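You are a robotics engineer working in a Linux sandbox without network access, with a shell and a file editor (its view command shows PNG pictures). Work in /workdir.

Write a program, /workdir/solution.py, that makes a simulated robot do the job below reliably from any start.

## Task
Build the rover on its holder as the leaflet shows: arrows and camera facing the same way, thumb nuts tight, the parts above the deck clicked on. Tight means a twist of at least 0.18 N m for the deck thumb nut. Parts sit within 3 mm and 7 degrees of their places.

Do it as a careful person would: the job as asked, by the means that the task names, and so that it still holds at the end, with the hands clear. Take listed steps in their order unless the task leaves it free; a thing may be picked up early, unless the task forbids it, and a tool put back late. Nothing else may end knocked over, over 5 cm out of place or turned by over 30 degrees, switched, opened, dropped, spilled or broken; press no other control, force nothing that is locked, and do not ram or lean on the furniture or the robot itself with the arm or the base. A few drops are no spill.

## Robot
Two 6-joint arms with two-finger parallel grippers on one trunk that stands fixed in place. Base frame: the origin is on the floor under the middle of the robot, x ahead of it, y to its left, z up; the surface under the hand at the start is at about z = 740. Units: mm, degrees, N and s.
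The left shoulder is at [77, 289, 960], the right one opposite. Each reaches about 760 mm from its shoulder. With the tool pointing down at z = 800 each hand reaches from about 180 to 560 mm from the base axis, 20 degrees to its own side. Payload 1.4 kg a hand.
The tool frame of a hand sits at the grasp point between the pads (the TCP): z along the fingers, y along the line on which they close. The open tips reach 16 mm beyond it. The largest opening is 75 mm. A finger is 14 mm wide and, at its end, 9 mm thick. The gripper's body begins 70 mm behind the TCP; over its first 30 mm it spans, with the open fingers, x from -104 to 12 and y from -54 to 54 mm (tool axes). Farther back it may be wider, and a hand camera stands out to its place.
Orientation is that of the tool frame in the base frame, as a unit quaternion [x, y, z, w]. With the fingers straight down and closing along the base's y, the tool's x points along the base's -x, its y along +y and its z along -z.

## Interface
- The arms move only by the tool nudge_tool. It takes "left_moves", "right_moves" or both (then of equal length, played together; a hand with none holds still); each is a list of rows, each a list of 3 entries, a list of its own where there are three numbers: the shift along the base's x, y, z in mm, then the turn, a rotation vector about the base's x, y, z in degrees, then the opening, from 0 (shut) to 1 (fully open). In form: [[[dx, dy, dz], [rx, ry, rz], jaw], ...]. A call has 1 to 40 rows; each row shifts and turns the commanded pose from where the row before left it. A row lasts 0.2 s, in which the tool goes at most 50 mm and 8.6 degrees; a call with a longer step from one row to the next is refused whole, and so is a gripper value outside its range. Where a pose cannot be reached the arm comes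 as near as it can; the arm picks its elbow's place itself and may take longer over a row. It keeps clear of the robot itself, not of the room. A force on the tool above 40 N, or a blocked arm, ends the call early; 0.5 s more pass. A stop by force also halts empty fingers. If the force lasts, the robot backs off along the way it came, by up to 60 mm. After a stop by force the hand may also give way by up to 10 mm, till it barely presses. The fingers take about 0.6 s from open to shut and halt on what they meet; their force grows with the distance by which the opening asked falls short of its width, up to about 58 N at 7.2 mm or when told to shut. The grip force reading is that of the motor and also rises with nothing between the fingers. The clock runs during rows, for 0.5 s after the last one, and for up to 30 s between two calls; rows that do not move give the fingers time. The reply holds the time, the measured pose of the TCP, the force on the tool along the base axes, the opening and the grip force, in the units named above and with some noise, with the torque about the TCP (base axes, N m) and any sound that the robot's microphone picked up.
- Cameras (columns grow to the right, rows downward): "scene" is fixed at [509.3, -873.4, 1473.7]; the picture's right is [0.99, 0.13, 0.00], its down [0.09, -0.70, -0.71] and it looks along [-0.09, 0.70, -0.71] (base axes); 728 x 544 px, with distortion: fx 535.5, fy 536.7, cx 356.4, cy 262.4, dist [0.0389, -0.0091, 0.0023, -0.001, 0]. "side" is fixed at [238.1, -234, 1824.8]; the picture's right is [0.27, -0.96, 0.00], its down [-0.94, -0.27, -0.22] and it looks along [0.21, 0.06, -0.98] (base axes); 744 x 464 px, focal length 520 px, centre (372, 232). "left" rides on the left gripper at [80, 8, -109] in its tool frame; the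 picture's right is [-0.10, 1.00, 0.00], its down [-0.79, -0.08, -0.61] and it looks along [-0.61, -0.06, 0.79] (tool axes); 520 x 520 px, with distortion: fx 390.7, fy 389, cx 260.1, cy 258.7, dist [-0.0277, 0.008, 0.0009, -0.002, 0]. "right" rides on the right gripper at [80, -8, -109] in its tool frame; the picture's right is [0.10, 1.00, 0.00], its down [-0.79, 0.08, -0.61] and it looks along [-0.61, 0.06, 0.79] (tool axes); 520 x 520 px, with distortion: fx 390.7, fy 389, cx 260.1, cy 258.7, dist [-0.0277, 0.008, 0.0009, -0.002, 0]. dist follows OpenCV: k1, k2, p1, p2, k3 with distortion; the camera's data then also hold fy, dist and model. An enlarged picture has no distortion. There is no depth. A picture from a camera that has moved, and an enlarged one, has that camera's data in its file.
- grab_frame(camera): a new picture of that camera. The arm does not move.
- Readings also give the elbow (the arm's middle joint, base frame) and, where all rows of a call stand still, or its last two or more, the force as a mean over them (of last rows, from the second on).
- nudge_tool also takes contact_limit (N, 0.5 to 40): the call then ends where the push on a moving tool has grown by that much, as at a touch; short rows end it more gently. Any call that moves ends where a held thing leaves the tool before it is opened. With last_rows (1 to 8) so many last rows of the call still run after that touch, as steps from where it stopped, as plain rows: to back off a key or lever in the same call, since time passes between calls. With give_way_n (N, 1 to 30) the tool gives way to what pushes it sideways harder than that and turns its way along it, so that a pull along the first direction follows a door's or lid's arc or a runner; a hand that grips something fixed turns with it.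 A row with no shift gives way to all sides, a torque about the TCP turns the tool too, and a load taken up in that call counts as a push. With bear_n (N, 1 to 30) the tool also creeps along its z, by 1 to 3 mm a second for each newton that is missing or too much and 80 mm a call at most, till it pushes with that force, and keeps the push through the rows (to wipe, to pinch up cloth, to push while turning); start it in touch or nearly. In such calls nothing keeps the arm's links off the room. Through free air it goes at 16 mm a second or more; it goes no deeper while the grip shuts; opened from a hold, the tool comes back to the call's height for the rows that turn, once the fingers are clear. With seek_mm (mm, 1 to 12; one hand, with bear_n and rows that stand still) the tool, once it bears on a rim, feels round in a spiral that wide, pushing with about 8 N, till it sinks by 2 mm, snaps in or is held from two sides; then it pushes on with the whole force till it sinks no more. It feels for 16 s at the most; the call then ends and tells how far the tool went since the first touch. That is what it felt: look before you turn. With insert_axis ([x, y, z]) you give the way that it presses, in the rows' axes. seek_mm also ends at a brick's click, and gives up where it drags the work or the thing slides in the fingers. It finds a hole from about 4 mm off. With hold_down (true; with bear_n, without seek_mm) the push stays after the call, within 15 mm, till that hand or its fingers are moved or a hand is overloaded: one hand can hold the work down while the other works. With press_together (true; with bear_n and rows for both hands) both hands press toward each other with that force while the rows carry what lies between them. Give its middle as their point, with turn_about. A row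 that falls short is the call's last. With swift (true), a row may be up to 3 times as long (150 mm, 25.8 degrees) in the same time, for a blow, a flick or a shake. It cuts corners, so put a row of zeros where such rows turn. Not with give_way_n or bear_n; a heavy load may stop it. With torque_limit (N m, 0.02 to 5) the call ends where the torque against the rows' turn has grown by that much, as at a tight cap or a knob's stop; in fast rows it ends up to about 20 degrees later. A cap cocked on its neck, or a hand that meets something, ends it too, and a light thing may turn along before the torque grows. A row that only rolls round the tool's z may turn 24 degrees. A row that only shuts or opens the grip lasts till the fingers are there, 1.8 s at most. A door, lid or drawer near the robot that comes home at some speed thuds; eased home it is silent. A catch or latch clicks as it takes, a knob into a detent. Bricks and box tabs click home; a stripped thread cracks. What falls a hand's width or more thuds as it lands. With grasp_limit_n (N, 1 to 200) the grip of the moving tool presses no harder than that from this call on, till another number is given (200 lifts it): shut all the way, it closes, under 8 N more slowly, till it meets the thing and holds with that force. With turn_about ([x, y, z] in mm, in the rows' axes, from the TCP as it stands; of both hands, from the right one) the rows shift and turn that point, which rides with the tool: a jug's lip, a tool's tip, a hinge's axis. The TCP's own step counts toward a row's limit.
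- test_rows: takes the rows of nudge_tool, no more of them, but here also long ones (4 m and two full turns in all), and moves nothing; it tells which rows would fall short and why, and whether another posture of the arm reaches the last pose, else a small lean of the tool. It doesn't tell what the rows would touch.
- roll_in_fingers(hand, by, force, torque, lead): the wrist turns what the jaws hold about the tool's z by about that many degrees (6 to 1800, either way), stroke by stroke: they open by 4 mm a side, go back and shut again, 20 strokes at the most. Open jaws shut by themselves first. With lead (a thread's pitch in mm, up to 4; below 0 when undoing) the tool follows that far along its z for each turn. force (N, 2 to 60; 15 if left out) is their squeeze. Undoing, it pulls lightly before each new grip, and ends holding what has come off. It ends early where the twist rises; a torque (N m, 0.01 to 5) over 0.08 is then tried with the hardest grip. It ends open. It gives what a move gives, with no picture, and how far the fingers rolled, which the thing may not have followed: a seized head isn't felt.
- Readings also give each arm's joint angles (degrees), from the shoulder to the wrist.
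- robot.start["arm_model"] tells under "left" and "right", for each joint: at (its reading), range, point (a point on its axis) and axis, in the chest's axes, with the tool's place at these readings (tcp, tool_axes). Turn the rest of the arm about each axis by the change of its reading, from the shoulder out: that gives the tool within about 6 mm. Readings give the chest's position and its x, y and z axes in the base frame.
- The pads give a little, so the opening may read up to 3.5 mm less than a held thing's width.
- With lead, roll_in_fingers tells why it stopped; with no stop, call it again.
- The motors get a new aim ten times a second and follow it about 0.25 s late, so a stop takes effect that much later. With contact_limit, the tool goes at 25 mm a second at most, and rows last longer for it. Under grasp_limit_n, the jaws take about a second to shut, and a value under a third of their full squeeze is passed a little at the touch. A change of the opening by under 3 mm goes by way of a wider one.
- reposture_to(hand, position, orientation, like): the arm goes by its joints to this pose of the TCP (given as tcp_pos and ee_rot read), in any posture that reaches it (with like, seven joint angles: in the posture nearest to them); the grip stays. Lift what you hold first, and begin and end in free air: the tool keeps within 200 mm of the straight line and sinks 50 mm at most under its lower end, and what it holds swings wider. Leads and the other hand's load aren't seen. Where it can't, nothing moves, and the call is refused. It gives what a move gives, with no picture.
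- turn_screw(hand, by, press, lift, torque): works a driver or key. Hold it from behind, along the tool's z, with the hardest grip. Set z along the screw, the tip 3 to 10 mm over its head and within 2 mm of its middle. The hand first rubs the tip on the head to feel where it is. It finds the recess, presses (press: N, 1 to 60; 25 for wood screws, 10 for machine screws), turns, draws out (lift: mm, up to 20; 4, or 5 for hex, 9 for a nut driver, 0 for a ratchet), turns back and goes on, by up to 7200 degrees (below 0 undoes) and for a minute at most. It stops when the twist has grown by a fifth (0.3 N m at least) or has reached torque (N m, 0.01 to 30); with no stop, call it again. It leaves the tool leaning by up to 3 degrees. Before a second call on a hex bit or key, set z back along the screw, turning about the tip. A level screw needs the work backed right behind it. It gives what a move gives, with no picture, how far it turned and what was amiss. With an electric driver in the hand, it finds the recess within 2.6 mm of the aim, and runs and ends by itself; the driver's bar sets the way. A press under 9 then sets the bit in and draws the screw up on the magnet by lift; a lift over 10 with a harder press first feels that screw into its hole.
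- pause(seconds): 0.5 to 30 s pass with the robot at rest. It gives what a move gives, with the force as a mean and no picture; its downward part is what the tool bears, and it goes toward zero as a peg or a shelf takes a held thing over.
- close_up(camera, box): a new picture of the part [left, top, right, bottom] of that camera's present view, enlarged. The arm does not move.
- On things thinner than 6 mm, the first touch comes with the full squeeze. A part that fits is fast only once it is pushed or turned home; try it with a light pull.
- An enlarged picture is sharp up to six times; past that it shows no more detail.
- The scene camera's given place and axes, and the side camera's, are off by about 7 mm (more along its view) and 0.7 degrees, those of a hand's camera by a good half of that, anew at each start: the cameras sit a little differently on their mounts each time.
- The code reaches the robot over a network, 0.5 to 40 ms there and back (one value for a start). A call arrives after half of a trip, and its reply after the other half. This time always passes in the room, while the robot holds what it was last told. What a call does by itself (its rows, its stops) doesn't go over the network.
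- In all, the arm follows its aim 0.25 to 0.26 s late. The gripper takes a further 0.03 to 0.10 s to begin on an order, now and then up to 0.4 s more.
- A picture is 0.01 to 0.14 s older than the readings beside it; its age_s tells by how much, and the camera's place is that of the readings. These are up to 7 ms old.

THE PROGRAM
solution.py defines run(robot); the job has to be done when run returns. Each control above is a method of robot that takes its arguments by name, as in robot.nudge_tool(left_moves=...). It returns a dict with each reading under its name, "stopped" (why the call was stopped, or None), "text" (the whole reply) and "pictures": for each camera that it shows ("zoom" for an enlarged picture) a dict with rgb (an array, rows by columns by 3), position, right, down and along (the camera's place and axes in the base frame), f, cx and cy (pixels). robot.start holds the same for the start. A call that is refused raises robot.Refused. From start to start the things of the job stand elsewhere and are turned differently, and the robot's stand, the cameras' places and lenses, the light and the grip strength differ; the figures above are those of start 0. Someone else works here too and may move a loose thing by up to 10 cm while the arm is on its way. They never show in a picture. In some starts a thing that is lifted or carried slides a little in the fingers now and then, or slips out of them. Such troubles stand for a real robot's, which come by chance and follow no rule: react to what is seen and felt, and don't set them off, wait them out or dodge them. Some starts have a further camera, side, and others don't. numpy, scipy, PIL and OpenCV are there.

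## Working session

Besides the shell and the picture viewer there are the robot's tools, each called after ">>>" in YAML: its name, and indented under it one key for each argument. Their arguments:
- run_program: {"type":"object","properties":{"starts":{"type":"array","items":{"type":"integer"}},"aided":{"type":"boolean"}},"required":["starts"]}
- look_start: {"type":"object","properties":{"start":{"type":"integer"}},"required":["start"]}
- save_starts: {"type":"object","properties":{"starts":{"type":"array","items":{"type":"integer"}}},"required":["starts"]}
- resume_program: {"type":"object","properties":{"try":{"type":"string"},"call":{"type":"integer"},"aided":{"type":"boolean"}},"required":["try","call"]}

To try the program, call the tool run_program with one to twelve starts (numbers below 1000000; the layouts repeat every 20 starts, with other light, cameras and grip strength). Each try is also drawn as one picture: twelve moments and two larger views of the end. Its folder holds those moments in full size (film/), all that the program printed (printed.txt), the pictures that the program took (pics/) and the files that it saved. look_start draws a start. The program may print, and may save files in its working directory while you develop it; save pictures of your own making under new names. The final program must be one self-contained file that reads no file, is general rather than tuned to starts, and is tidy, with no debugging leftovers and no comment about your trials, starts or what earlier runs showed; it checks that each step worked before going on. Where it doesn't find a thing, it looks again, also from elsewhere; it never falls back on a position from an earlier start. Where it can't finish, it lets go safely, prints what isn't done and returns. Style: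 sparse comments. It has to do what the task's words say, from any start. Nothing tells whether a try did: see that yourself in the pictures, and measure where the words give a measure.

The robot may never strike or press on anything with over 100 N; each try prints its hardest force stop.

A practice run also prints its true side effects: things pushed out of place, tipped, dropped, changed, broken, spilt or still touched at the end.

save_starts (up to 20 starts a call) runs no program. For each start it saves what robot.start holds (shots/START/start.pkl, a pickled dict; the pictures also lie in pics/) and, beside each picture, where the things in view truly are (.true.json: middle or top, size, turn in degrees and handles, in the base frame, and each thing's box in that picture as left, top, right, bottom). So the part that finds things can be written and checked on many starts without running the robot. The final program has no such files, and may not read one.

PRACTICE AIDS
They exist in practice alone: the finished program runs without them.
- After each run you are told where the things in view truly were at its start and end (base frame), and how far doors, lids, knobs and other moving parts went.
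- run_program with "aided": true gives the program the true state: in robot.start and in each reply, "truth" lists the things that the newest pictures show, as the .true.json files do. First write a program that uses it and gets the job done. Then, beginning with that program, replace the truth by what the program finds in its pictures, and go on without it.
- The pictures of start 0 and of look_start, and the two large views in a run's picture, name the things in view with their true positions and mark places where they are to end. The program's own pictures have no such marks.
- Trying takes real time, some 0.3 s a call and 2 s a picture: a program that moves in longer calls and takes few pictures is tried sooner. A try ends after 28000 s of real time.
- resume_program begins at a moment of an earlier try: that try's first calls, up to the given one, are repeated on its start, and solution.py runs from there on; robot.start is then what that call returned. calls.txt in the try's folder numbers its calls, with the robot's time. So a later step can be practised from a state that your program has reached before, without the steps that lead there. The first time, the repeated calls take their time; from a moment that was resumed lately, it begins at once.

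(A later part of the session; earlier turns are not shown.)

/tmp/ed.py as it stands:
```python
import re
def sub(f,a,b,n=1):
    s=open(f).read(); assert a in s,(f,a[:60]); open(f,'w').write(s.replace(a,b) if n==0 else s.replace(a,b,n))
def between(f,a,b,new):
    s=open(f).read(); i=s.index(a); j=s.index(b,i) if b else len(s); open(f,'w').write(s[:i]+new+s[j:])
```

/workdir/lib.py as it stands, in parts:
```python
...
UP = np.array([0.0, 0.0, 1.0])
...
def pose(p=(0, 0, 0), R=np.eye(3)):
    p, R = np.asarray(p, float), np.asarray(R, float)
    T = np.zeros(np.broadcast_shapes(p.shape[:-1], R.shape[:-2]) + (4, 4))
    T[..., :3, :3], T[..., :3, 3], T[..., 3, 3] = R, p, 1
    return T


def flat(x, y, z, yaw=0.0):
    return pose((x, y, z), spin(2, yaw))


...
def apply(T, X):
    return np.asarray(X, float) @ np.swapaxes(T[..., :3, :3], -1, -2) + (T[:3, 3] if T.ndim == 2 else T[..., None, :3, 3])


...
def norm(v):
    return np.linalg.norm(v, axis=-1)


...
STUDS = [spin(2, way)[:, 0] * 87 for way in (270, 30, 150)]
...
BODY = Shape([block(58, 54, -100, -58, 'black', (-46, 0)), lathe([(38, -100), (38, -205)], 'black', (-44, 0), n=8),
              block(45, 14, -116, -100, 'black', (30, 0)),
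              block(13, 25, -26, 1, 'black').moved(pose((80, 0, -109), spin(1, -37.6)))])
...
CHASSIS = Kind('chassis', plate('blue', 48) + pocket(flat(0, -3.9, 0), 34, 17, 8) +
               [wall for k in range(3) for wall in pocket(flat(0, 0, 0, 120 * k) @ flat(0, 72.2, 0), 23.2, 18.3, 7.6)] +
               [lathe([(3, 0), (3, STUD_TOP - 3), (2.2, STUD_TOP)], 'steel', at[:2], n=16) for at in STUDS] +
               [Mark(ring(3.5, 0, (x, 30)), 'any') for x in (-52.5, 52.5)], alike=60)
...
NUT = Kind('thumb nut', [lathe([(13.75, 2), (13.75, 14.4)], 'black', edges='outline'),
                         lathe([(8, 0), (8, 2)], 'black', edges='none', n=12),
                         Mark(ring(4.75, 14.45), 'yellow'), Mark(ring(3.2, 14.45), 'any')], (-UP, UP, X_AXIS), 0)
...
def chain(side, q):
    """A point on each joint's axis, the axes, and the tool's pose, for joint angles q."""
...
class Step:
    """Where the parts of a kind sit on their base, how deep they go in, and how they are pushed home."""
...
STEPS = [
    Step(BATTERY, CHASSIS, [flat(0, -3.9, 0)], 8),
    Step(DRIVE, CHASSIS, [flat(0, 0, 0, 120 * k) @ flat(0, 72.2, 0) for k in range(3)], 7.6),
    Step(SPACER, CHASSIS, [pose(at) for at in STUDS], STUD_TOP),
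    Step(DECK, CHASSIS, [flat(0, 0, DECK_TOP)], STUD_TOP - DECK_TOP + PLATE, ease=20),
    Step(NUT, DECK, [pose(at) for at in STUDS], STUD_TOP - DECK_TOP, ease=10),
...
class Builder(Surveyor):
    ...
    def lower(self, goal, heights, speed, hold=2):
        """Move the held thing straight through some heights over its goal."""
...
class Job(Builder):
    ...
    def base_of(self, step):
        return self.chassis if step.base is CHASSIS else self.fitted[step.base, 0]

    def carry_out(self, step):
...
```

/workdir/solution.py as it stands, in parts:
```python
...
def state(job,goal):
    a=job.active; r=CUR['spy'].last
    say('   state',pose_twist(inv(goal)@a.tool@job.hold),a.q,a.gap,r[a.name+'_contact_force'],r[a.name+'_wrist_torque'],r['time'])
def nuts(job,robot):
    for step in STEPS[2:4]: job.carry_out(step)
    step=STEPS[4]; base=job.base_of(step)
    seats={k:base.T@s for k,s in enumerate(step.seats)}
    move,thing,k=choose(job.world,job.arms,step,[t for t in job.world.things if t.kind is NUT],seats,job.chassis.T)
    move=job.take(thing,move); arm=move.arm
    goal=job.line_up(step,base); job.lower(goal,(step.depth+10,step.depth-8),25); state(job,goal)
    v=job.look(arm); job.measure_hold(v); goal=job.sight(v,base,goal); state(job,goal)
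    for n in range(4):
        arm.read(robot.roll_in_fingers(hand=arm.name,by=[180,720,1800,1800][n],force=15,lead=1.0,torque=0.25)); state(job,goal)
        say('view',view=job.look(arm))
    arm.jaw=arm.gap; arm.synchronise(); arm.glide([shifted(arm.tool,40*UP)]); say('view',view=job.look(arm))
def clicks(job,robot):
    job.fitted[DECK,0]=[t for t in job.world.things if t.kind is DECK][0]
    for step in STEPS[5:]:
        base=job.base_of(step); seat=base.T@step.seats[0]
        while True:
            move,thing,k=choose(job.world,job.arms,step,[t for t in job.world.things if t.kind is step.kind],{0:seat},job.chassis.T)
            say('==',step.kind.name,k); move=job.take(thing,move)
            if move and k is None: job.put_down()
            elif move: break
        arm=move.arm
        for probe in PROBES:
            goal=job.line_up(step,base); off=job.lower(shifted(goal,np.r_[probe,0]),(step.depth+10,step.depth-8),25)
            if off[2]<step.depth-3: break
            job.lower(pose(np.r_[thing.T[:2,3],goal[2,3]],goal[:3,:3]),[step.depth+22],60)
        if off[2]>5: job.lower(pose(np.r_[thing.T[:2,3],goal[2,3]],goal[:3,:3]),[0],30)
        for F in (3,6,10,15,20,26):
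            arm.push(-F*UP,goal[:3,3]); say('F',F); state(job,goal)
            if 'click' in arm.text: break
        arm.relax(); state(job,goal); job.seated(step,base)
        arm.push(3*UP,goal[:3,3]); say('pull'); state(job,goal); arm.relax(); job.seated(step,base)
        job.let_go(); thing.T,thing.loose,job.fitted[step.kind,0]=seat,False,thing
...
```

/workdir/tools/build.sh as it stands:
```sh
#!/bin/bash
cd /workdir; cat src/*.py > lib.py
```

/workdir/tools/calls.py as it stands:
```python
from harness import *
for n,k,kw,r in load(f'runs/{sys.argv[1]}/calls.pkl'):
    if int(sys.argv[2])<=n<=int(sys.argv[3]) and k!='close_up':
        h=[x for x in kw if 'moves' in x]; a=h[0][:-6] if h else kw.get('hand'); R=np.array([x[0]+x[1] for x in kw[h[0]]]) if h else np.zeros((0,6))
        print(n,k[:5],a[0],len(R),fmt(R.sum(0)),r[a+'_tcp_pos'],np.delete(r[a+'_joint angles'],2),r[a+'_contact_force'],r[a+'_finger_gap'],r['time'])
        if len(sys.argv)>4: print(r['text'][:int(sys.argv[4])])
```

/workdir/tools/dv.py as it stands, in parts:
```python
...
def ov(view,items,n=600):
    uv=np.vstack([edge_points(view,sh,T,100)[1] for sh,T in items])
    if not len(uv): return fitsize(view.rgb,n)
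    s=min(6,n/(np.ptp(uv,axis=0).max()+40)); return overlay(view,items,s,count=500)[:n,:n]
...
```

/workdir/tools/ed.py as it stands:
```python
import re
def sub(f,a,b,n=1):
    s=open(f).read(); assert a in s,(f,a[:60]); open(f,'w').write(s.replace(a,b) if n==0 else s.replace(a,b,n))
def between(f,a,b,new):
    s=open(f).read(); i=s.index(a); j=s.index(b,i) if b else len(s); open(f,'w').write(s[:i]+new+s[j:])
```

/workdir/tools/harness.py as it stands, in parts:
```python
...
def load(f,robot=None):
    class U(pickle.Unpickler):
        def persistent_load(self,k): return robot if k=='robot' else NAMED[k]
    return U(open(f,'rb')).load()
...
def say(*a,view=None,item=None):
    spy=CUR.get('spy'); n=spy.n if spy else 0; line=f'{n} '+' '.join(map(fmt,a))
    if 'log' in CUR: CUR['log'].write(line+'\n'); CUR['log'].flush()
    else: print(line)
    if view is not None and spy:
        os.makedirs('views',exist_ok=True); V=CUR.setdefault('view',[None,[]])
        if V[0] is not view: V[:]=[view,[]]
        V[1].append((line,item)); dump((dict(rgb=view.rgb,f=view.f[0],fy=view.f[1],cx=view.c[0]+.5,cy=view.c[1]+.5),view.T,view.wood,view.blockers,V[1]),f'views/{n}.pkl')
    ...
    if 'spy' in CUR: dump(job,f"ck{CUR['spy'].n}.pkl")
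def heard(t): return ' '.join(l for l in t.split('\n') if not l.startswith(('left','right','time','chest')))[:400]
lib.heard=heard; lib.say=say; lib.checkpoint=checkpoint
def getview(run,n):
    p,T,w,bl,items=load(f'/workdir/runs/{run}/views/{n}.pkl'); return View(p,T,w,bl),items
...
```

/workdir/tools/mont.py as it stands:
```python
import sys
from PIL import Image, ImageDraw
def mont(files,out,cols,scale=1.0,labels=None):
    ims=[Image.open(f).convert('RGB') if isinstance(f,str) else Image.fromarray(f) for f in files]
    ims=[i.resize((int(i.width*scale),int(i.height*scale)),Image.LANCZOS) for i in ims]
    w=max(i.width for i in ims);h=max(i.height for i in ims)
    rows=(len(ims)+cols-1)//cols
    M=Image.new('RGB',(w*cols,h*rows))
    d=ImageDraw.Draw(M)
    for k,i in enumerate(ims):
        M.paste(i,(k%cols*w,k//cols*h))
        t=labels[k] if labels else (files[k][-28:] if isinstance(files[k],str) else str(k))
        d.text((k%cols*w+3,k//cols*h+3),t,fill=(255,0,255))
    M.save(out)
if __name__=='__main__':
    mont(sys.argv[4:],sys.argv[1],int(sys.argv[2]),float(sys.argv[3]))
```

```bash
cd /workdir && cut -c1-190 runs/028_start4/say.txt; echo; head -70 runs/027_start14/say.txt | cut -c1-150
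```

```text
56 == stop button 0
59 refit stop button [0.0 -0.9 2.2 -0.3 0.1 -2.6] 0.82 0.97 1.00
61 at grasp [-2.0 -1.5 -1.5 0.0 0.0 0.8] 0.89 0.97
63 at grasp [0.9 -0.5 -0.4 0.1 0.3 0.2] 0.90 0.97
64 closed -1.50
67 hold [0.9 0.3 -0.2 0.4 -0.4 0.0] 0.47 0.70 0.95
67 base [0.8 2.1 -0.4 0.3 -0.2 0.1] 0.31 0.68
68    at [-0.2 0.8 6.7 0.1 -0.1 0.2]
69    at [0.2 -0.0 6.6 0.0 -0.1 0.2]
70 F 3
70    state [-1.2 0.7 6.8 0.2 0.1 0.1] [25.2 9.1 149.9 20.4 89.9 51.2] 29.00 [0.9, -1.7, 8.9] [-0.07, -0.06, 0.05] 140.60
71 F 6
71    state [-1.5 0.6 6.7 0.1 0.1 -0.0] [25.3 9.1 149.9 20.5 90.0 51.4] 29.00 [2.0, -1.6, 10.6] [-0.09, 0.01, 0.02] 142.40
72 F 10
72    state [-2.1 0.7 6.8 0.1 0.2 0.0] [25.4 9.1 149.9 20.6 89.9 51.4] 29.00 [0.5, -2.3, 11.5] [-0.08, -0.03, 0.02] 144.20
73 F 15
73    state [-2.4 0.5 6.6 0.0 0.2 -0.2] [25.4 9.1 149.9 20.5 89.9 51.6] 29.00 [1.4, -2.4, 17.4] [-0.08, -0.08, 0.0] 145.90
74 F 20
74    state [-3.1 0.2 6.0 0.0 0.5 -0.2] [25.4 9.3 150.0 20.4 89.7 51.6] 29.00 [1.6, -3.6, 22.0] [-0.17, -0.06, 0.05] 147.70
75 F 26
75    state [-5.6 -2.4 4.7 -0.3 1.0 -0.1] [25.5 9.6 150.4 20.3 89.3 51.6] 29.00 [1.7, -2.4, 24.6] [-0.13, -0.13, 0.03] 149.40
76    state [-4.9 0.5 6.0 0.1 1.0 -0.1] [25.3 9.4 149.9 20.5 89.1 51.5] 29.00 [0.2, 0.3, 4.7] [-0.03, -0.07, 0.01] 150.30
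77 hold [0.8 0.0 -0.3 -0.0 -0.4 0.0] 0.00 0.00 0.96
77 base [0.4 1.0 0.8 0.1 -0.0 -0.0] 0.03 0.55
77 seated [0.3 2.6 6.2 0.4 -0.2 0.3]
78 pull
78    state [-3.7 3.2 7.7 0.5 0.9 -0.1] [25.1 9.0 149.5 20.8 89.1 51.3] 29.00 [0.5, 0.5, -2.8] [-0.01, 0.03, -0.03] 152.80
80 hold [0.9 0.0 -0.2 -0.0 -0.4 0.0] 0.00 0.00 0.96
80 base [0.5 1.8 0.0 0.1 -0.0 -0.1] 0.12 0.58
80 seated [0.3 2.6 6.2 0.4 -0.2 0.3]
83 == driver board 0
85 refit driver board [-0.2 1.9 1.7 -0.1 0.6 -0.1] 0.92 0.89 1.00
88 at grasp [-3.9 -2.4 58.7 -0.4 -0.8 1.9] 0.92 0.90
91 at grasp [0.1 -6.2 37.0 0.6 -0.0 1.6] 0.91 0.87
94 at grasp [0.4 -6.4 35.1 0.5 -0.1 1.6] 0.91 0.89
97 == driver board 0
98 nudge_tool TEXT stops so far: 1 stopped in row 2 (right hand): the arm was blocked (arm near the robot's body); the commanded pose is now the measured one
99 reposture_to TEXT stops so far: 1
100 refit driver board [0.6 -0.1 -0.2 -0.1 -0.1 0.1] 0.91 0.90 1.00
101 nudge_tool TEXT stops so far: 1
102 reposture_to TEXT stops so far: 1
103 at grasp [-11.6 0.5 42.5 -0.4 0.4 -29.2] 0.86 0.88
104 nudge_tool TEXT stops so far: 1
105 at grasp [-1.1 -1.1 -0.4 0.2 0.0 0.3] 0.75 0.86
106 nudge_tool TEXT stops so far: 1
106 closed -1.40
107 nudge_tool TEXT stops so far: 1
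108 nudge_tool TEXT stops so far: 1
109 hold [-1.2 0.0 -0.0 -0.1 -0.1 -0.4] 0.78 0.86 0.77
109 base [1.2 -0.9 0.1 -0.3 0.0 0.1] 0.76 0.57
110 nudge_tool TEXT stops so far: 1
110    at [-0.1 0.9 4.9 0.4 -0.2 0.3]
111 nudge_tool TEXT stops so far: 1
111    at [1.2 -1.5 28.7 0.0 -0.1 -0.1]
112 hold [-1.2 0.0 -0.0 -0.1 -0.1 -0.4] 0.78 0.85 0.77
112 base [0.9 -1.7 -0.0 -0.3 0.0 0.1] 0.75 0.55
113 nudge_tool TEXT stops so far: 1
113    at [0.8 1.2 0.8 0.2 -0.4 -0.1]
114 nudge_tool TEXT stops so far: 1
114 F 3
114    state [1.6 1.2 0.6 0.3 -0.6 0.0] [25.2 23.4 128.9 27.2 90.8 -23.2] 18.60 [0.1, -0.7, 4.0] [-0.04, 0.05, 0.01] 199.80
115 nudge_tool TEXT heard: snap stops so far: 1
115 F 6
115    state [1.9 1.0 -0.3 0.3 -0.5 0.0] [25.3 23.6 128.8 27.1 90.7 -23.3] 18.60 [1.3, 0.2, 8.2] [-0.1, 0.1, -0.03] 201.60
116 nudge_tool TEXT stops so far: 1
116 F 10
116    state [2.0 1.1 -0.6 0.4 -0.6 -0.0] [25.3 23.7 128.8 27.0 90.6 -23.2] 18.60 [0.9, -1.5, 12.0] [-0.09, 0.05, -0.02] 203.30
117 nudge_tool TEXT stops so far: 1
117 F 15
117    state [1.8 1.5 -1.0 0.4 -0.6 -0.0] [25.3 23.7 128.9 26.9 90.6 -23.2] 18.60 [1.0, -2.1, 18.2] [-0.08, -0.01, 0.01] 205.00
118 nudge_tool TEXT stops so far: 1
118 F 20
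118    state [1.3 1.9 -1.4 0.5 -0.5 0.0] [25.3 23.7 129.0 26.8 90.6 -23.2] 18.60 [2.6, -1.2, 24.2] [-0.09, 0.1, -0.01] 206.80
119 nudge_tool TEXT stops so far: 1
119 F 26
119    state [-0.2 3.0 -2.4 0.7 -0.3 -0.0] [25.4 23.8 129.2 26.8 90.5 -23.2] 18.60 [2.1, -2.2, 28.0] [-0.08, -0.01, 0.01] 208.50
120 nudge_tool TEXT stops so far: 1
120    state [2.0 1.4 -0.4 0.2 -0.5 0.1] [25.3 23.5 128.8 27.1 90.9 -23.3] 18.60 [1.1, 0.5, 4.7] [0.03, -0.03, 0.04] 209.50
121 hold [-1.1 0.0 -0.4 -0.0 0.3 -0.3] 0.72 0.92 0.76
121 base [2.2 -0.7 -0.1 -0.2 -0.1 0.0] 0.70 0.51
121 seated [0.4 0.0 -0.1 -0.1 0.0 0.1]
122 nudge_tool TEXT stops so far: 1
122 pull
122    state [1.1 -0.6 1.2 -0.4 0.1 -0.0] [25.1 23.3 128.6 27.4 91.5 -23.4] 18.60 [0.1, -0.2, -2.2] [0.02, -0.03, -0.02] 211.40
123 nudge_tool TEXT stops so far: 1
124 hold [-1.2 0.0 -0.4 -0.1 0.3 -0.3] 0.73 0.92 0.74
124 base [2.1 -3.0 1.4 -0.6 -0.1 -0.0] 0.70 0.51
124 seated [0.4 0.1 -0.0 -0.1 0.0 0.1]
125 nudge_tool TEXT stops so far: 1
126 nudge_tool TEXT stops so far: 1
127 nudge_tool TEXT stops so far: 1
127 == mast 0
128 nudge_tool TEXT stops so far: 1
129 refit mast [-0.3 0.4 1.2 0.1 -0.3 0.2] 0.79 0.98 1.00
130 nudge_tool TEXT stops so far: 1
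131 at grasp [-2.6 -0.2 -0.9 -0.1 0.0 0.2] 0.91 0.98
132 nudge_tool TEXT stops so far: 1
133 at grasp [-0.2 -1.5 -0.9 -0.1 0.0 0.2] 0.88 0.97
134 nudge_tool TEXT stops so far: 1
134 closed -0.90
135 nudge_tool TEXT stops so far: 1
136 nudge_tool TEXT stops so far: 1
137 hold [0.1 0.0 -1.3 0.2 -0.4 -0.2] 0.79 0.97 0.94
137 base [1.4 -1.3 -0.6 -0.1 -0.3 0.2] 0.95 0.68
138 nudge_tool TEXT stops so far: 1
138    at [-1.4 1.2 15.4 0.0 0.1 0.4]
139 nudge_tool TEXT stops so far: 1
139    at [-0.1 0.5 1.2 -0.0 0.1 -0.0]
140 nudge_tool TEXT stops so far: 1
140 F 3
140    state [-0.1 1.9 1.0 0.1 0.1 -0.3] [23.9 8.3 135.9 35.5 90.1 65.4] 15.00 [0.6, -1.1, 4.0] [-0.08, -0.06, 0.07] 239.60
141 nudge_tool TEXT heard: snap stops so far: 1
141 F 6
141    state [-0.1 2.1 -0.0 0.2 0.2 -0.2] [23.9 8.5 135.9 35.3 90.1 65.4] 15.00 [0.8, -2.5, 8.2] [0.02, -0.06, -0.01] 241.30
142 nudge_tool TEXT stops so far: 1
142 F 10
142    state [-0.5 2.1 -0.3 0.2 0.2 -0.3] [23.9 8.6 135.9 35.3 90.1 65.4] 15.00 [0.5, -2.7, 14.1] [0.01, -0.08, 0.02] 243.00
143 nudge_tool TEXT stops so far: 1
143 F 15
143    state [-0.8 2.2 -0.5 0.1 0.3 -0.2] [23.9 8.6 136.0 35.3 90.2 65.4] 15.00 [1.6, -3.3, 16.7] [-0.04, -0.05, 0.03] 244.80
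144 nudge_tool TEXT stops so far: 1
144 F 20
144    state [-1.3 2.0 -0.8 0.1 0.4 -0.2] [23.9 8.7 136.0 35.3 90.3 65.4] 15.00 [1.8, -2.4, 22.4] [-0.02, -0.1, 0.09] 246.50
145 nudge_tool TEXT stops so far: 1
145 F 26
145    state [-5.8 4.4 -3.8 0.5 1.2 -0.2] [24.0 9.2 136.4 35.3 90.3 65.5] 15.00 [1.9, -2.7, 26.6] [-0.07, -0.1, 0.09] 248.20
146 nudge_tool TEXT stops so far: 1
146    state [-0.3 1.9 -0.3 0.1 0.2 -0.4] [23.8 8.5 136.0 35.3 90.1 65.4] 15.00 [0.0, -0.9, 3.7] [0.02, -0.03, 0.03] 249.20
147 hold [0.2 -0.0 -1.5 -0.0 -0.4 -0.2] 0.79 0.98 0.95
147 base [1.7 -1.9 -0.7 -0.2 -0.3 0.0] 0.98 0.63
147 seated [-0.0 2.8 -0.1 0.3 0.0 -0.2]
148 nudge_tool TEXT stops so far: 1
148 pull
148    state [-0.7 1.2 -0.0 0.1 -0.0 -0.5] [23.5 8.3 135.9 35.5 90.2 65.1] 15.00 [0.5, 0.4, -3.4] [0.07, -0.02, -0.04] 251.10
149 nudge_tool TEXT stops so far: 1
150 hold [0.4 -0.0 -1.6 -0.0 -0.4 -0.2] 0.81 0.98 0.96
150 base [1.9 -2.5 -0.4 -0.3 -0.4 0.0] 0.98 0.63
150 seated [-0.1 2.8 -0.0 0.2 0.0 -0.1]
151 nudge_tool TEXT stops so far: 1
152 nudge_tool TEXT stops so far: 1
153 nudge_tool TEXT stops so far: 1
153 == camera 0
154 nudge_tool TEXT stops so far: 1
155 refit camera [2.1 0.2 -4.2 -2.7 -0.1 -1.0] 0.72 0.98 1.00
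156 nudge_tool TEXT stops so far: 1
157 at grasp [-3.2 -1.3 -1.9 0.3 0.2 0.6] 0.72 0.99
158 nudge_tool TEXT stops so far: 1
159 at grasp [0.7 -0.3 1.1 -0.6 0.1 0.3] 0.69 0.99
160 nudge_tool TEXT stops so far: 1
160 closed -1.00
161 nudge_tool TEXT stops so far: 1
162 nudge_tool TEXT stops so far: 1
163 hold [4.8 -0.0 -3.5 0.1 -3.7 0.1] 0.63 0.99 0.99
163 base [-0.9 -0.2 0.8 -0.6 0.3 -0.0] 0.72 1.00
164 nudge_tool TEXT stops so far: 1
164    at [-2.3 0.6 1.7 -0.3 -0.2 0.3]
165 nudge_tool TEXT heard: snap stops so far: 1
165 F 3
165    state [1.1 -1.7 0.8 -0.3 -0.0 0.1] [19.8 4.1 128.3 49.3 86.3 60.7] 32.60 [1.7, -0.3, 6.7] [-0.21, 0.05, 0.02] 276.20
166 nudge_tool TEXT stops so far: 1
166 F 6
166    state [0.9 -1.8 0.6 -0.3 -0.1 0.1] [19.8 4.2 128.3 49.3 86.3 60.7] 32.60 [1.7, -1.6, 9.5] [-0.19, 0.04, 0.03] 278.00
167 nudge_tool TEXT stops so far: 1
167 F 10
167    state [1.4 -1.9 0.2 -0.2 -0.2 0.1] [19.9 4.2 128.3 49.3 86.5 60.8] 32.60 [1.1, -1.7, 14.2] [-0.2, 0.01, 0.07] 279.70
168 nudge_tool TEXT stops so far: 1
168 F 15
168    state [1.8 -1.5 -0.1 -0.2 -0.3 0.1] [19.9 4.2 128.3 49.3 86.5 60.8] 32.60 [1.6, -1.5, 18.8] [-0.19, 0.04, 0.03] 281.40
169 nudge_tool TEXT stops so far: 1
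169 F 20
169    state [3.1 -2.1 -1.2 -0.2 -0.5 0.2] [19.9 4.3 128.6 49.2 86.6 60.7] 32.60 [2.1, -0.7, 22.2] [-0.18, 0.03, 0.03] 283.20
170 nudge_tool TEXT stops so far: 1
170 F 26
170    state [4.7 -2.9 -3.2 -0.4 -1.1 0.1] [20.0 4.8 128.6 49.3 86.7 60.9] 32.60 [2.8, -1.6, 28.3] [-0.15, 0.04, 0.06] 284.90
171 nudge_tool TEXT stops so far: 1
171    state [1.5 -2.3 0.7 -0.3 -0.2 0.1] [19.9 4.1 128.3 49.5 86.4 60.7] 32.60 [1.8, -0.3, 2.7] [-0.11, -0.02, 0.04] 285.90
172 hold [5.3 -0.0 -4.0 0.2 -4.1 0.1] 0.75 0.99 0.99
172 base [-0.8 -1.0 -0.1 0.0 0.0 -0.0] 0.94 0.69
172 seated [0.9 -1.7 2.1 -0.6 0.0 0.2]
173 nudge_tool TEXT stops so far: 1
173 pull
173    state [2.9 -1.1 2.3 0.2 -0.6 0.0] [19.5 3.9 127.9 50.1 86.6 60.6] 32.60 [-0.4, -0.3, -2.9] [-0.06, -0.03, -0.05] 287.80
174 nudge_tool TEXT stops so far: 1
175 hold [5.4 -0.0 -4.2 0.2 -4.2 0.1] 0.72 0.98 0.98
175 base [-0.0 0.0 0.7 -0.1 0.3 -0.1] 0.93 0.70
175 seated [0.9 -1.2 2.9 -0.2 -0.4 0.2]
176 nudge_tool TEXT stops so far: 1
177 nudge_tool TEXT stops so far: 1
178 nudge_tool TEXT stops so far: 1

56 == spacer [382.2 100.0 756.9] right seat 0 0.03 1.26 0.00
59 refit thumb nut [-3.1 3.0 1.2 0.4 -0.1 -0.3] 0.87 0.90 1.00
59 refit spacer [-2.4 1.1 1.1 -0.2 1.1 2.9] 0.97 1.00 1.00
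61 at grasp [0.9 -4.2 -6.8 0.9 -0.1 0.1] 0.91 1.00
63 at grasp [1.1 -1.3 -0.2 -0.0 -0.0 -0.0] 0.89 1.00
64 closed -1.90
67 hold [1.2 0.0 0.2 0.1 0.1 0.0] 0.90 0.95 0.87
67 base [-0.5 0.9 0.4 0.0 0.1 -0.0] 0.65 0.89
68    at [-0.5 0.2 46.1 0.2 -0.2 -0.0]
69    at [0.6 1.2 -0.8 -0.1 -0.1 -0.1]
70 pushed [1.2 -1.5 -1.1 -0.1 -0.2 0.1]
71 hold [1.9 -0.0 -0.6 0.1 1.6 0.0] 0.80 0.83 0.78
71 base [0.4 -0.8 0.6 -0.2 -0.1 -0.3] 0.62 0.57
71 seated [1.4 -0.8 -0.5 -1.0 -1.1 0.3]
74 == spacer [486.9 257.5 757.8] left seat 2 0.66 13.98 15.00
77 refit wheel rest [3.0 2.6 0.6 -0.6 -0.2 0.1] 0.65 0.98 0.51
77 refit spacer [0.5 -1.7 4.8 0.3 0.1 2.0] 0.96 1.00 1.00
79 at grasp [-1.2 -0.6 -2.2 0.1 -0.1 0.0] 0.95 1.00
81 at grasp [-1.3 -0.4 -1.2 -0.0 -0.3 0.3] 0.94 1.00
82 closed -1.30
85 hold [-2.6 -0.1 0.9 -0.1 0.8 -0.0] 0.96 0.97 0.88
87 hold [-1.7 0.0 -0.5 -0.2 0.4 -0.1] 0.91 0.92 0.88
87 base [1.9 -0.3 -0.3 0.1 -0.1 -0.3] 0.72 0.61
88    at [0.2 -0.9 54.0 -0.3 -0.6 -0.1]
89    at [-0.7 -0.8 77.0 0.3 -0.3 -0.1]
90 hold [-1.6 -0.1 -0.6 0.0 0.1 0.0] 0.83 0.90 0.88
90 base [1.0 -0.4 -0.2 0.1 -0.1 -0.3] 0.72 0.59
91    at [-0.3 -1.8 53.9 -0.5 -0.5 -0.1]
92    at [-0.1 -1.2 77.2 0.1 -0.3 -0.2]
93 hold [-1.7 -0.1 -0.6 -0.0 0.1 -0.0] 0.86 0.92 0.88
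93 base [-0.1 -0.7 0.1 0.2 0.0 -0.4] 0.69 0.59
94    at [0.5 -1.8 54.0 -0.6 -0.3 0.1]
95    at [0.4 1.0 78.2 0.0 -0.2 0.2]
96 hold [-1.7 -0.0 -0.5 -0.1 0.1 -0.0] 0.85 0.92 0.88
96 base [0.4 -0.5 -0.2 0.1 -0.1 -0.2] 0.71 0.59
97    at [-0.6 -1.6 53.3 -0.6 -0.3 -0.1]
98    at [-1.1 -0.5 77.5 -0.1 -0.1 -0.2]
99 hold [-1.5 -0.0 -0.7 -0.0 0.1 -0.0] 0.88 0.92 0.88
99 base [-0.9 -0.7 0.1 0.1 -0.0 -0.4] 0.70 0.59
100    at [1.2 -0.3 45.1 -0.2 -0.4 0.3]
101    at [-0.0 -0.4 0.7 -0.2 0.0 0.2]
102 pushed [1.1 0.6 0.3 -0.3 -0.1 0.1]
103 hold [-0.7 -0.0 -1.4 -0.3 1.2 -0.1] 0.89 0.61 0.74
103 base [-0.5 -0.0 -1.0 -0.0 -0.2 -0.1] 0.76 0.47
103 seated [-1.0 -0.5 1.9 -0.6 1.1 -0.1]
106 == spacer [629.4 62.4 758.0] left seat None 1.67 38.28 37.50
108 refit spacer [-1.4 1.7 0.8 0.6 0.5 5.2] 0.97 1.00 1.00
110 at grasp [-4.6 0.8 -1.6 -0.0 0.2 -0.6] 0.80 0.96
112 at grasp [-1.7 2.2 -1.4 -0.1 1.3 -0.2] 0.86 0.94
113 closed -2.30
116 hold [-0.2 -0.2 -3.1 0.1 0.3 -0.0] 0.79 0.93 0.89
117    at [1.9 -4.8 1.2 -0.7 -0.8 -0.1]
120 == spacer [505.6 -19.9 760.0] right seat 1 0.03 1.05 0.00
123 refit thumb nut [-6.2 6.0 -0.5 -0.3 -0.4 0.1] 0.92 0.91 1.00
123 refit spacer [-3.0 4.0 -3.7 0.9 0.9 -1.3] 0.97 1.00 1.00
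125 at grasp [0.2 -4.0 -8.7 1.2 -0.0 0.1] 0.93 1.00
127 at grasp [0.4 4.4 2.1 -0.8 0.1 -0.0] 0.94 1.00
129 at grasp [0.0 4.1 2.9 -0.8 -0.1 -0.3] 0.92 1.00
131 == spacer [502.0 -16.9 757.0] right seat 1 0.03 0.48 0.00
133 refit wheel drive [-0.1 1.4 -1.6 0.1 -0.1 -0.4] 0.86 0.86 0.95
133 refit spacer [1.5 -5.1 -1.2 -0.6 -0.3 0.6] 0.94 1.00 1.00
135 at grasp [-0.3 1.0 -3.5 -0.3 -0.1 -0.2] 0.96 0.99
137 at grasp [0.5 0.8 -1.8 -0.4 -0.2 -0.3] 0.90 1.00
138 closed -1.40
141 hold [-2.0 0.2 1.4 -0.1 1.9 -0.0] 0.86 0.93 0.91
141 base [-0.4 -1.7 0.5 -0.2 -0.2 -0.1] 0.68 0.43
142    at [2.7 -3.2 49.2 0.2 -0.0 -0.3]
143    at [34.3 -15.7 18.7 -1.7 -6.5 -1.0]
144 pushed [36.9 -21.6 18.9 -2.0 -6.6 -1.1]
145 hold [-2.3 0.2 1.9 0.1 1.3 -0.0] 0.92 0.99 0.91
```

```bash
cd /workdir && ./py tools/calls.py 027_start14 139 148; sed -n '71,84p' runs/027_start14/say.txt | cut -c1-120;  ./py tools/calls.py 028_start4 84 99; ./py - <<'EOF'
from harness import *
from dv import ov,mont
ims=[]
for run,n in (('027_start14',141),('027_start14',145),('027_start14',96),('028_start4',67),('028_start4',77),('028_start4',88)):
    v,items=getview(run,n); ims.append(ov(v,[i for _,i in items if i],520))
mont(ims,'v/a.png',3)
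EOF
```

```text
139 nudge r 4 [-1.7 0.5 39.1 0.4 0.3 -0.6] [515.1, -32.3, 819.7] [ 25.6  63.7  44.2  70.4  89.2 103.9] [-0.8, 0.5, -2.0] 14.6 266.4
140 nudge r 14 [-71.6 -224.6 50.2 0.2 1.2 -11.8] [449.4, -252.9, 882.9] [-0.1 27.7 92.6 58.6 88.9 90.3] [2.6, 0.1, 0.3] 14.6 269.8
142 nudge r 9 [-5.1 0.4 -43.3 -2.2 2.6 -0.4] [450.0, -256.3, 857.2] [ 0.3 29.4 95.8 53.6 90.7 91. ] [1.0, -1.3, 5.7] 14.6 272.3
143 nudge r 10 [0.5 -1.5 -49.5 -0.3 -0.0 0.5] [478.6, -270.7, 826.6] [-1.  32.5 98.7 41.2 92.6 90.3] [1.7, -3.3, 9.8] 14.6 274.9
144 nudge r 6 [23.9 -18.2 9.2 -4.0 -4.9 -1.6] [479.7, -272.6, 826.9] [-1.1 32.4 98.7 41.  93.  90.3] [-2.4, -0.5, 7.6] 14.6 276.7
146 nudge r 2 [12.8 1.2 23.4 1.5 -3.4 0.1] [488.2, -273.4, 832.2] [-1.2 32.2 97.9 40.2 92.8 90.3] [0.4, -0.4, 1.4] 14.5 278.1
147 nudge r 8 [4.5 -5.0 53.9 3.4 7.4 1.3] [485.0, -276.5, 886.3] [-2.6 35.  80.  63.5 90.3 88.1] [-2.7, -0.1, -0.6] 14.5 280.2
148 nudge r 7 [-36.6 30.5 9.8 0.2 -1.7 -0.2] [449.3, -251.8, 886.6] [ 0.7 27.2 92.2 59.4 90.2 91.1] [4.3, -0.3, 0.1] 14.5 282.2
145 base [2.8 2.5 2.0 0.0 0.0 -0.3] 0.11 0.22
145 seated [36.0 -24.4 19.2 -2.8 -6.6 -1.2]
147    at [0.8 0.9 77.3 0.0 0.0 -0.1]
149 hold [-1.1 0.0 0.3 -0.0 1.0 0.0] 0.84 0.88 0.89
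149 base [-10.0 -5.9 0.8 0.0 0.0 0.6] 0.14 0.41
151 hold [-2.0 0.2 1.4 0.2 1.2 -0.0] 0.93 0.99 0.88
152    at [-0.6 -0.5 -4.7 0.4 -0.0 0.1]
155 == spacer [550.9 -351.7 760.0] right seat 1 0.03 0.43 0.00
157 refit driver board [0.6 0.4 0.2 -0.3 0.2 -0.1] 0.87 0.85 0.90
157 refit spacer [2.7 5.3 -1.4 -0.3 -0.6 -1.7] 0.96 1.00 1.00
159 at grasp [-1.1 0.0 -0.5 0.3 0.1 -0.4] 0.91 1.00
160 closed -1.30
163 hold [-2.4 0.1 0.6 0.4 1.7 0.0] 0.79 0.90 0.89
163 base [10.7 -2.7 0.5 -0.0 -0.0 0.5] 0.14 0.42
84 nudge r 16 [-7.4 -244.1 1.6 -3.3 2.7 -74.9] [211.0, -425.4, 820.1] [-48.4   2.5 141.4  36.6  91.5  50.5] [-1.6, 1.5, 0.1] 47.4 162.1
86 nudge r 9 [-7.7 6.7 -62.6 -0.2 0.4 -0.9] [210.9, -426.1, 820.6] [-48.5   2.6 141.2  36.8  91.5  50.5] [-0.7, 1.7, -0.4] 37.2 163.6
87 repos r 0 [0.0 0.0 0.0 0.0 0.0 0.0] [211.4, -426.1, 820.7] [-48.5   2.5 141.2  36.7  91.5  50.5] [-0.6, 0.7, -0.3] 37.2 164.3
89 nudge r 8 [-9.4 0.7 -63.8 -0.4 0.9 -2.9] [210.7, -427.8, 799.3] [-48.8   6.2 143.7  30.1  91.7  50.7] [-0.1, 0.7, 1.4] 37.2 165.4
90 repos r 0 [0.0 0.0 0.0 0.0 0.0 0.0] [213.3, -430.1, 799.0] [-48.6   6.2 143.7  29.3  91.7  50.7] [-0.5, 0.1, -0.6] 37.2 166.2
92 nudge r 6 [-8.9 2.0 -42.4 0.0 1.1 -2.5] [213.4, -430.4, 797.2] [-48.7   6.8 143.7  28.8  91.6  50.6] [-0.2, 0.3, 1.4] 37.2 167.1
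93 repos r 0 [0.0 0.0 0.0 0.0 0.0 0.0] [213.9, -430.5, 797.4] [-48.7   6.7 143.7  28.8  91.6  50.6] [-0.1, -0.7, 0.5] 37.2 167.8
95 nudge r 6 [-11.9 4.3 -40.5 0.4 1.6 -2.7] [212.3, -432.9, 782.7] [-49.3   9.6 145.1  24.1  91.8  50.8] [0.3, 0.7, 1.4] 37.2 168.9
96 repos r 0 [0.0 0.0 0.0 0.0 0.0 0.0] [213.4, -433.9, 782.7] [-49.3   9.5 145.1  23.9  91.8  50.8] [0.7, -0.3, -0.7] 37.2 169.6
97 nudge r 6 [5.3 -6.0 43.8 -1.2 -1.0 -0.0] [215.2, -435.0, 820.8] [-49.2   2.3 141.2  34.9  91.7  50.9] [0.3, 0.8, -1.7] 37.2 171.4
98 nudge r 30 [-9.2 7.8 -2.3 4.0 9.6 180.1] [214.8, -434.7, 820.6] [-49.1   2.3 141.2  34.9  91.7  50.2] [-0.4, -1.0, -0.4] 47.2 172.3
99 repos r 0 [0.0 0.0 0.0 0.0 0.0 0.0] [215.0, -434.5, 820.5] [-49.1   2.3 141.2  34.9  91.7  50.2] [-1.1, -0.4, 0.5] 47.2 173.0
```

View /workdir/v/a.png

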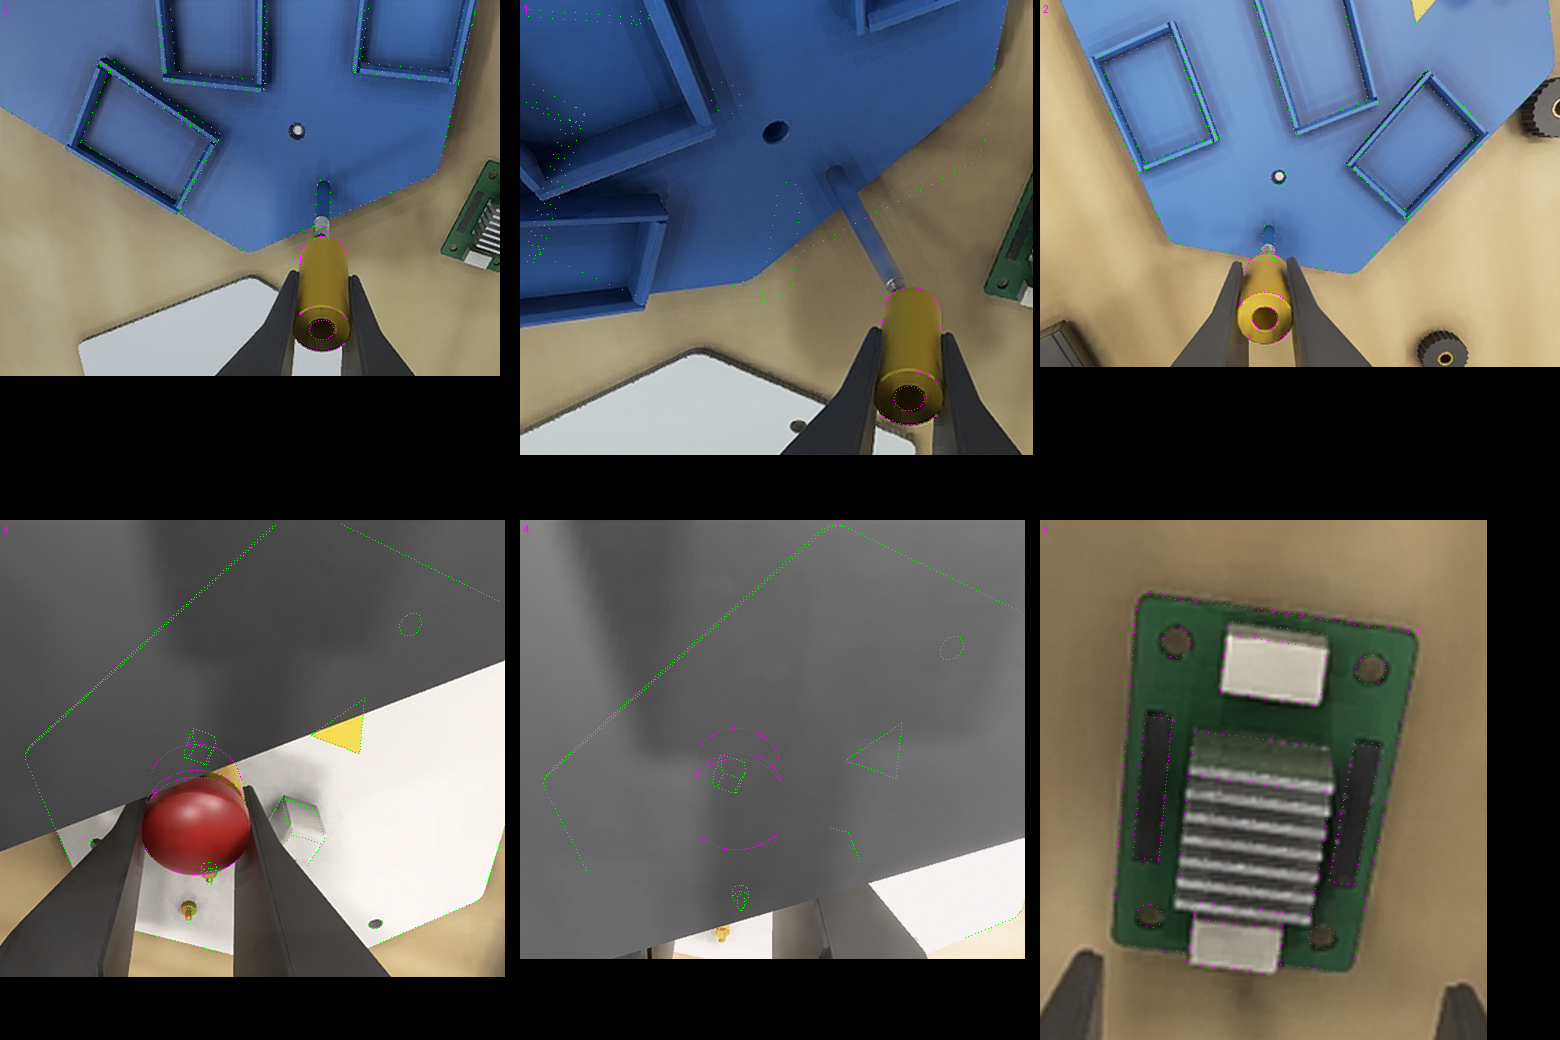

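```bash
cd /workdir && ./py - <<'EOF'
from harness import *
log=load('runs/028_start4/calls.pkl')
def boxd(X):
    lo=np.array([-83,-440,800]); hi=np.array([163,440,838]); return norm(np.maximum(np.maximum(lo-X,X-hi),0))
for n,k,kw,r in log:
    if n in (68,84,86,89,92,95,98,101,104):
        q=np.delete(r['right_joint angles'],2); P,_,T=chain(1,q)
        print(n,[round(boxd(apply(T,s.points)).min()) for s in BODY.solids],boxd(P[2:5]).round(),apply(T,[80,0,-109]).round(),P[3].round(), [l for l in r['text'].split('\n') if 'short' in l or 'blocked' in l][:1])
EOF
ls runs/027_start14/film; ./py - <<'EOF'
from harness import *
from dv import mont
import glob
ims=[getview('027_start14',n)[0].rgb for n in (149,163)]+[cv2.imread(sorted(glob.glob('runs/027_start14/film/*'))[-1])[...,::-1]]
mont(ims,'v/a.png',3)
EOF
```

```text
68 [11, 59, 34, 34] [383. 194. 132.] [ 136. -158.  881.] [ 246. -212. 1014.] []
84 [41, 86, 90, 91] [386. 230. 158.] [ 226. -345.  928.] [ 209. -468. 1061.] []
86 [42, 86, 90, 92] [386. 230. 159.] [ 226. -346.  929.] [ 209. -469. 1061.] ["right hand out of reach, approached as far as the arm can: row 1 (row 1: the arm would meet the robot's body; short by 15.0 mm and 1.0 degrees)"]
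89 [20, 65, 70, 72] [384. 209. 139.] [ 226. -347.  907.] [ 207. -468. 1041.] ["right hand out of reach, approached as far as the arm can: row 2 (row 2: the arm would meet the robot's body; short by 3.0 mm and 0.0 degrees)"]
92 [17, 63, 69, 70] [384. 207. 138.] [ 228. -348.  904.] [ 208. -468. 1038.] ["right hand out of reach, approached as far as the arm can: row 1 (row 1: the arm would meet the robot's body; short by 11.0 mm and 1.0 degrees)"]
95 [2, 50, 57, 59] [382. 193. 124.] [ 228. -350.  889.] [ 205. -469. 1024.] ["right hand out of reach, approached as far as the arm can: row 2 (row 2: the arm would meet the robot's body; short by 10.0 mm and 0.0 degrees)"]
98 [40, 86, 91, 90] [386. 231. 160.] [ 228. -351.  926.] [ 207. -470. 1063.] ["stopped in row 2 (right hand): the arm was blocked (arm near the robot's body); the commanded pose is now the measured one"]
101 [26, 75, 80, 87] [386. 220. 152.] [ 155. -497.  919.] [ 234. -399. 1046.] ["right hand out of reach, approached as far as the arm can: row 39 (row 39: the arm would meet the robot's body; short by 1.0 mm and 4.0 degrees)"]
104 [0, 33, 49, 69] [383. 176. 110.] [ 201. -505.  877.] [ 224. -381. 1003.] []
00_0s.png
01_23s.png
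02_79s.png
03_110s.png
04_147s.png
05_185s.png
06_260s.png
07_325s.png
08_409s.png
09_514s.png
10_708s.png
11_830s.png
```

View /workdir/v/a.png

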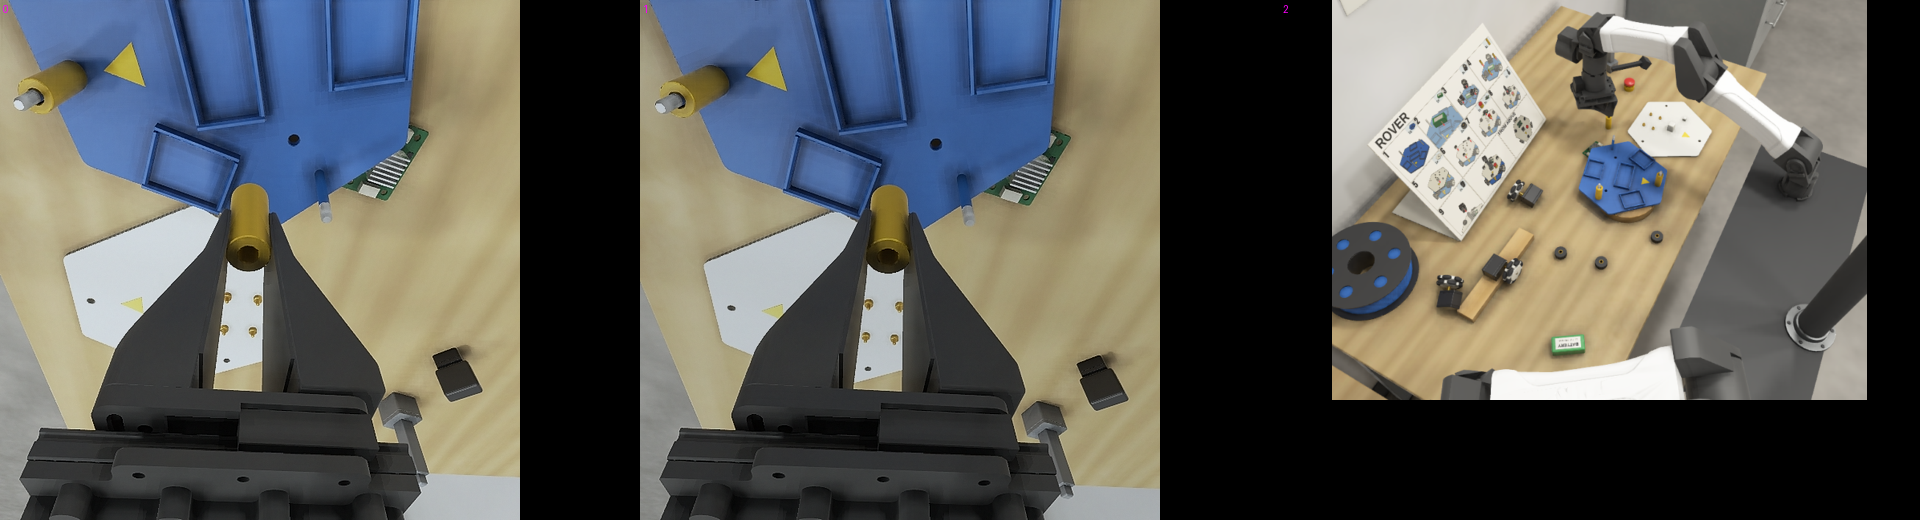

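```bash
cd /workdir
cat > /tmp/e1.py <<'EOF'
from ed import *
sub('tools/harness.py',"('left','right','time','chest')","('left_','right_','time','chest','stops so')")
sub('solution.py',"""    for step in STEPS[2:4]: job.carry_out(step)
    step=STEPS[4]; base=job.base_of(step)
""","""    step=Step(NUT,CHASSIS,[pose(at+44*UP) for at in STUDS],11,ease=10); base=job.chassis
""")
sub('solution.py',"job.lower(goal,(step.depth+10,step.depth-8),25); state(job,goal)\n    v=","job.lower(goal,(step.depth+10,step.depth-6),25); state(job,goal)\n    v=")
sub('solution.py',"for step in STEPS[5:]:","for step in STEPS[5:6]:")
sub('solution.py',"        for F in (3,6,10,15,20,26):\n","""        G=goal
        for n in range(12):
            if off[2]<3: break
            G=G@flat(0,0,0,8); off=job.lower(G,[2],25); say('turn',8*n+8)
        for F in (3,6,10):
""")
sub('solution.py',"if 'click' in arm.text","if 'snap' in arm.text")
EOF
./py /tmp/e1.py; tools/build.sh
```

```text
(no output)
```

>>> resume_program:
  try: "017_start14"
  call: 54

```text
start 14: the program ran to its end; ended at 137 s after 13 calls; force stops 0; side effects: rv nut0 is still touched; picture: runs/029_start14/film.png
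truly, at the start (base frame, mm): wheel drive middle [622.0, 230.0, 765.0], turned -68.0 degrees; wheel drive middle [551.0, 131.0, 772.0], turned 179.0 degrees; wheel drive middle [618.0, -59.0, 762.0], turned 2.0 degrees; battery pack middle [349.0, 206.0, 752.0], turned 33.0 degrees; deck spacer middle [635.0, 46.0, 760.0], turned -120.0 degrees; deck spacer middle [506.0, 240.0, 760.0], turned -114.0 degrees; deck spacer middle [396.0, 86.0, 760.0], turned 15.0 degrees; rover deck middle [396.0, -436.0, 754.0], turned -91.0 degrees; deck thumb nut middle [467.0, 32.0, 747.0], turned -16.0 degrees; deck thumb nut middle [375.0, 11.0, 747.0], turned 115.0 degrees; deck thumb nut middle [293.0, -109.0, 747.0], turned 1.0 degrees; driver board middle [542.0, -276.0, 749.0], turned -103.0 degrees; camera mast middle [652.0, -582.0, 787.0], turned -19.0 degrees; mast camera middle [680.0, -492.0, 763.0], turned 41.0 degrees; stop button middle [566.0, -531.0, 755.0], turned -59.0 degrees; servo driver box middle [394.0, 740.0, 748.0], turned -15.0 degrees
truly, at the end (base frame, mm): wheel drive middle [622.0, 230.0, 765.0], turned -68.0 degrees; wheel drive middle [551.0, 131.0, 772.0], turned 179.0 degrees; wheel drive middle [618.0, -59.0, 762.0], turned 2.0 degrees; battery pack middle [349.0, 206.0, 752.0], turned 33.0 degrees; deck spacer middle [635.0, 46.0, 760.0], turned -120.0 degrees; deck spacer middle [506.0, 240.0, 760.0], turned -114.0 degrees; deck spacer middle [396.0, 86.0, 760.0], turned 15.0 degrees; rover deck middle [396.0, -436.0, 754.0], turned -91.0 degrees; deck thumb nut middle [317.0, -178.0, 831.0], turned -33.0 degrees; deck thumb nut middle [375.0, 11.0, 747.0], turned 115.0 degrees; deck thumb nut middle [293.0, -109.0, 747.0], turned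 1.0 degrees; driver board middle [542.0, -276.0, 749.0], turned -103.0 degrees; camera mast middle [652.0, -582.0, 787.0], turned -19.0 degrees; mast camera middle [680.0, -492.0, 763.0], turned 41.0 degrees; stop button middle [566.0, -531.0, 755.0], turned -59.0 degrees; rover chassis middle [400.0, -180.0, 793.0], turned -90.0 degrees
olution.py", line 12, in nuts
    v=job.look(arm); job.measure_hold(v); goal=job.sight(v,base,goal); state(job,goal)
                                                                       ~~~~~^^^^^^^^^^
  File "solution.py", line 5, in state
    say('   state',pose_twist(inv(goal)@a.tool@job.hold),a.q,a.gap,r[a.name+'_contact_force'],r[a.name+'_wrist_torque'],r['time'])
                                                                   ~^^^^^^^^^^^^^^^^^^^^^^^^^
KeyError: 'right_contact_force'

calls 67 cpu 4
```

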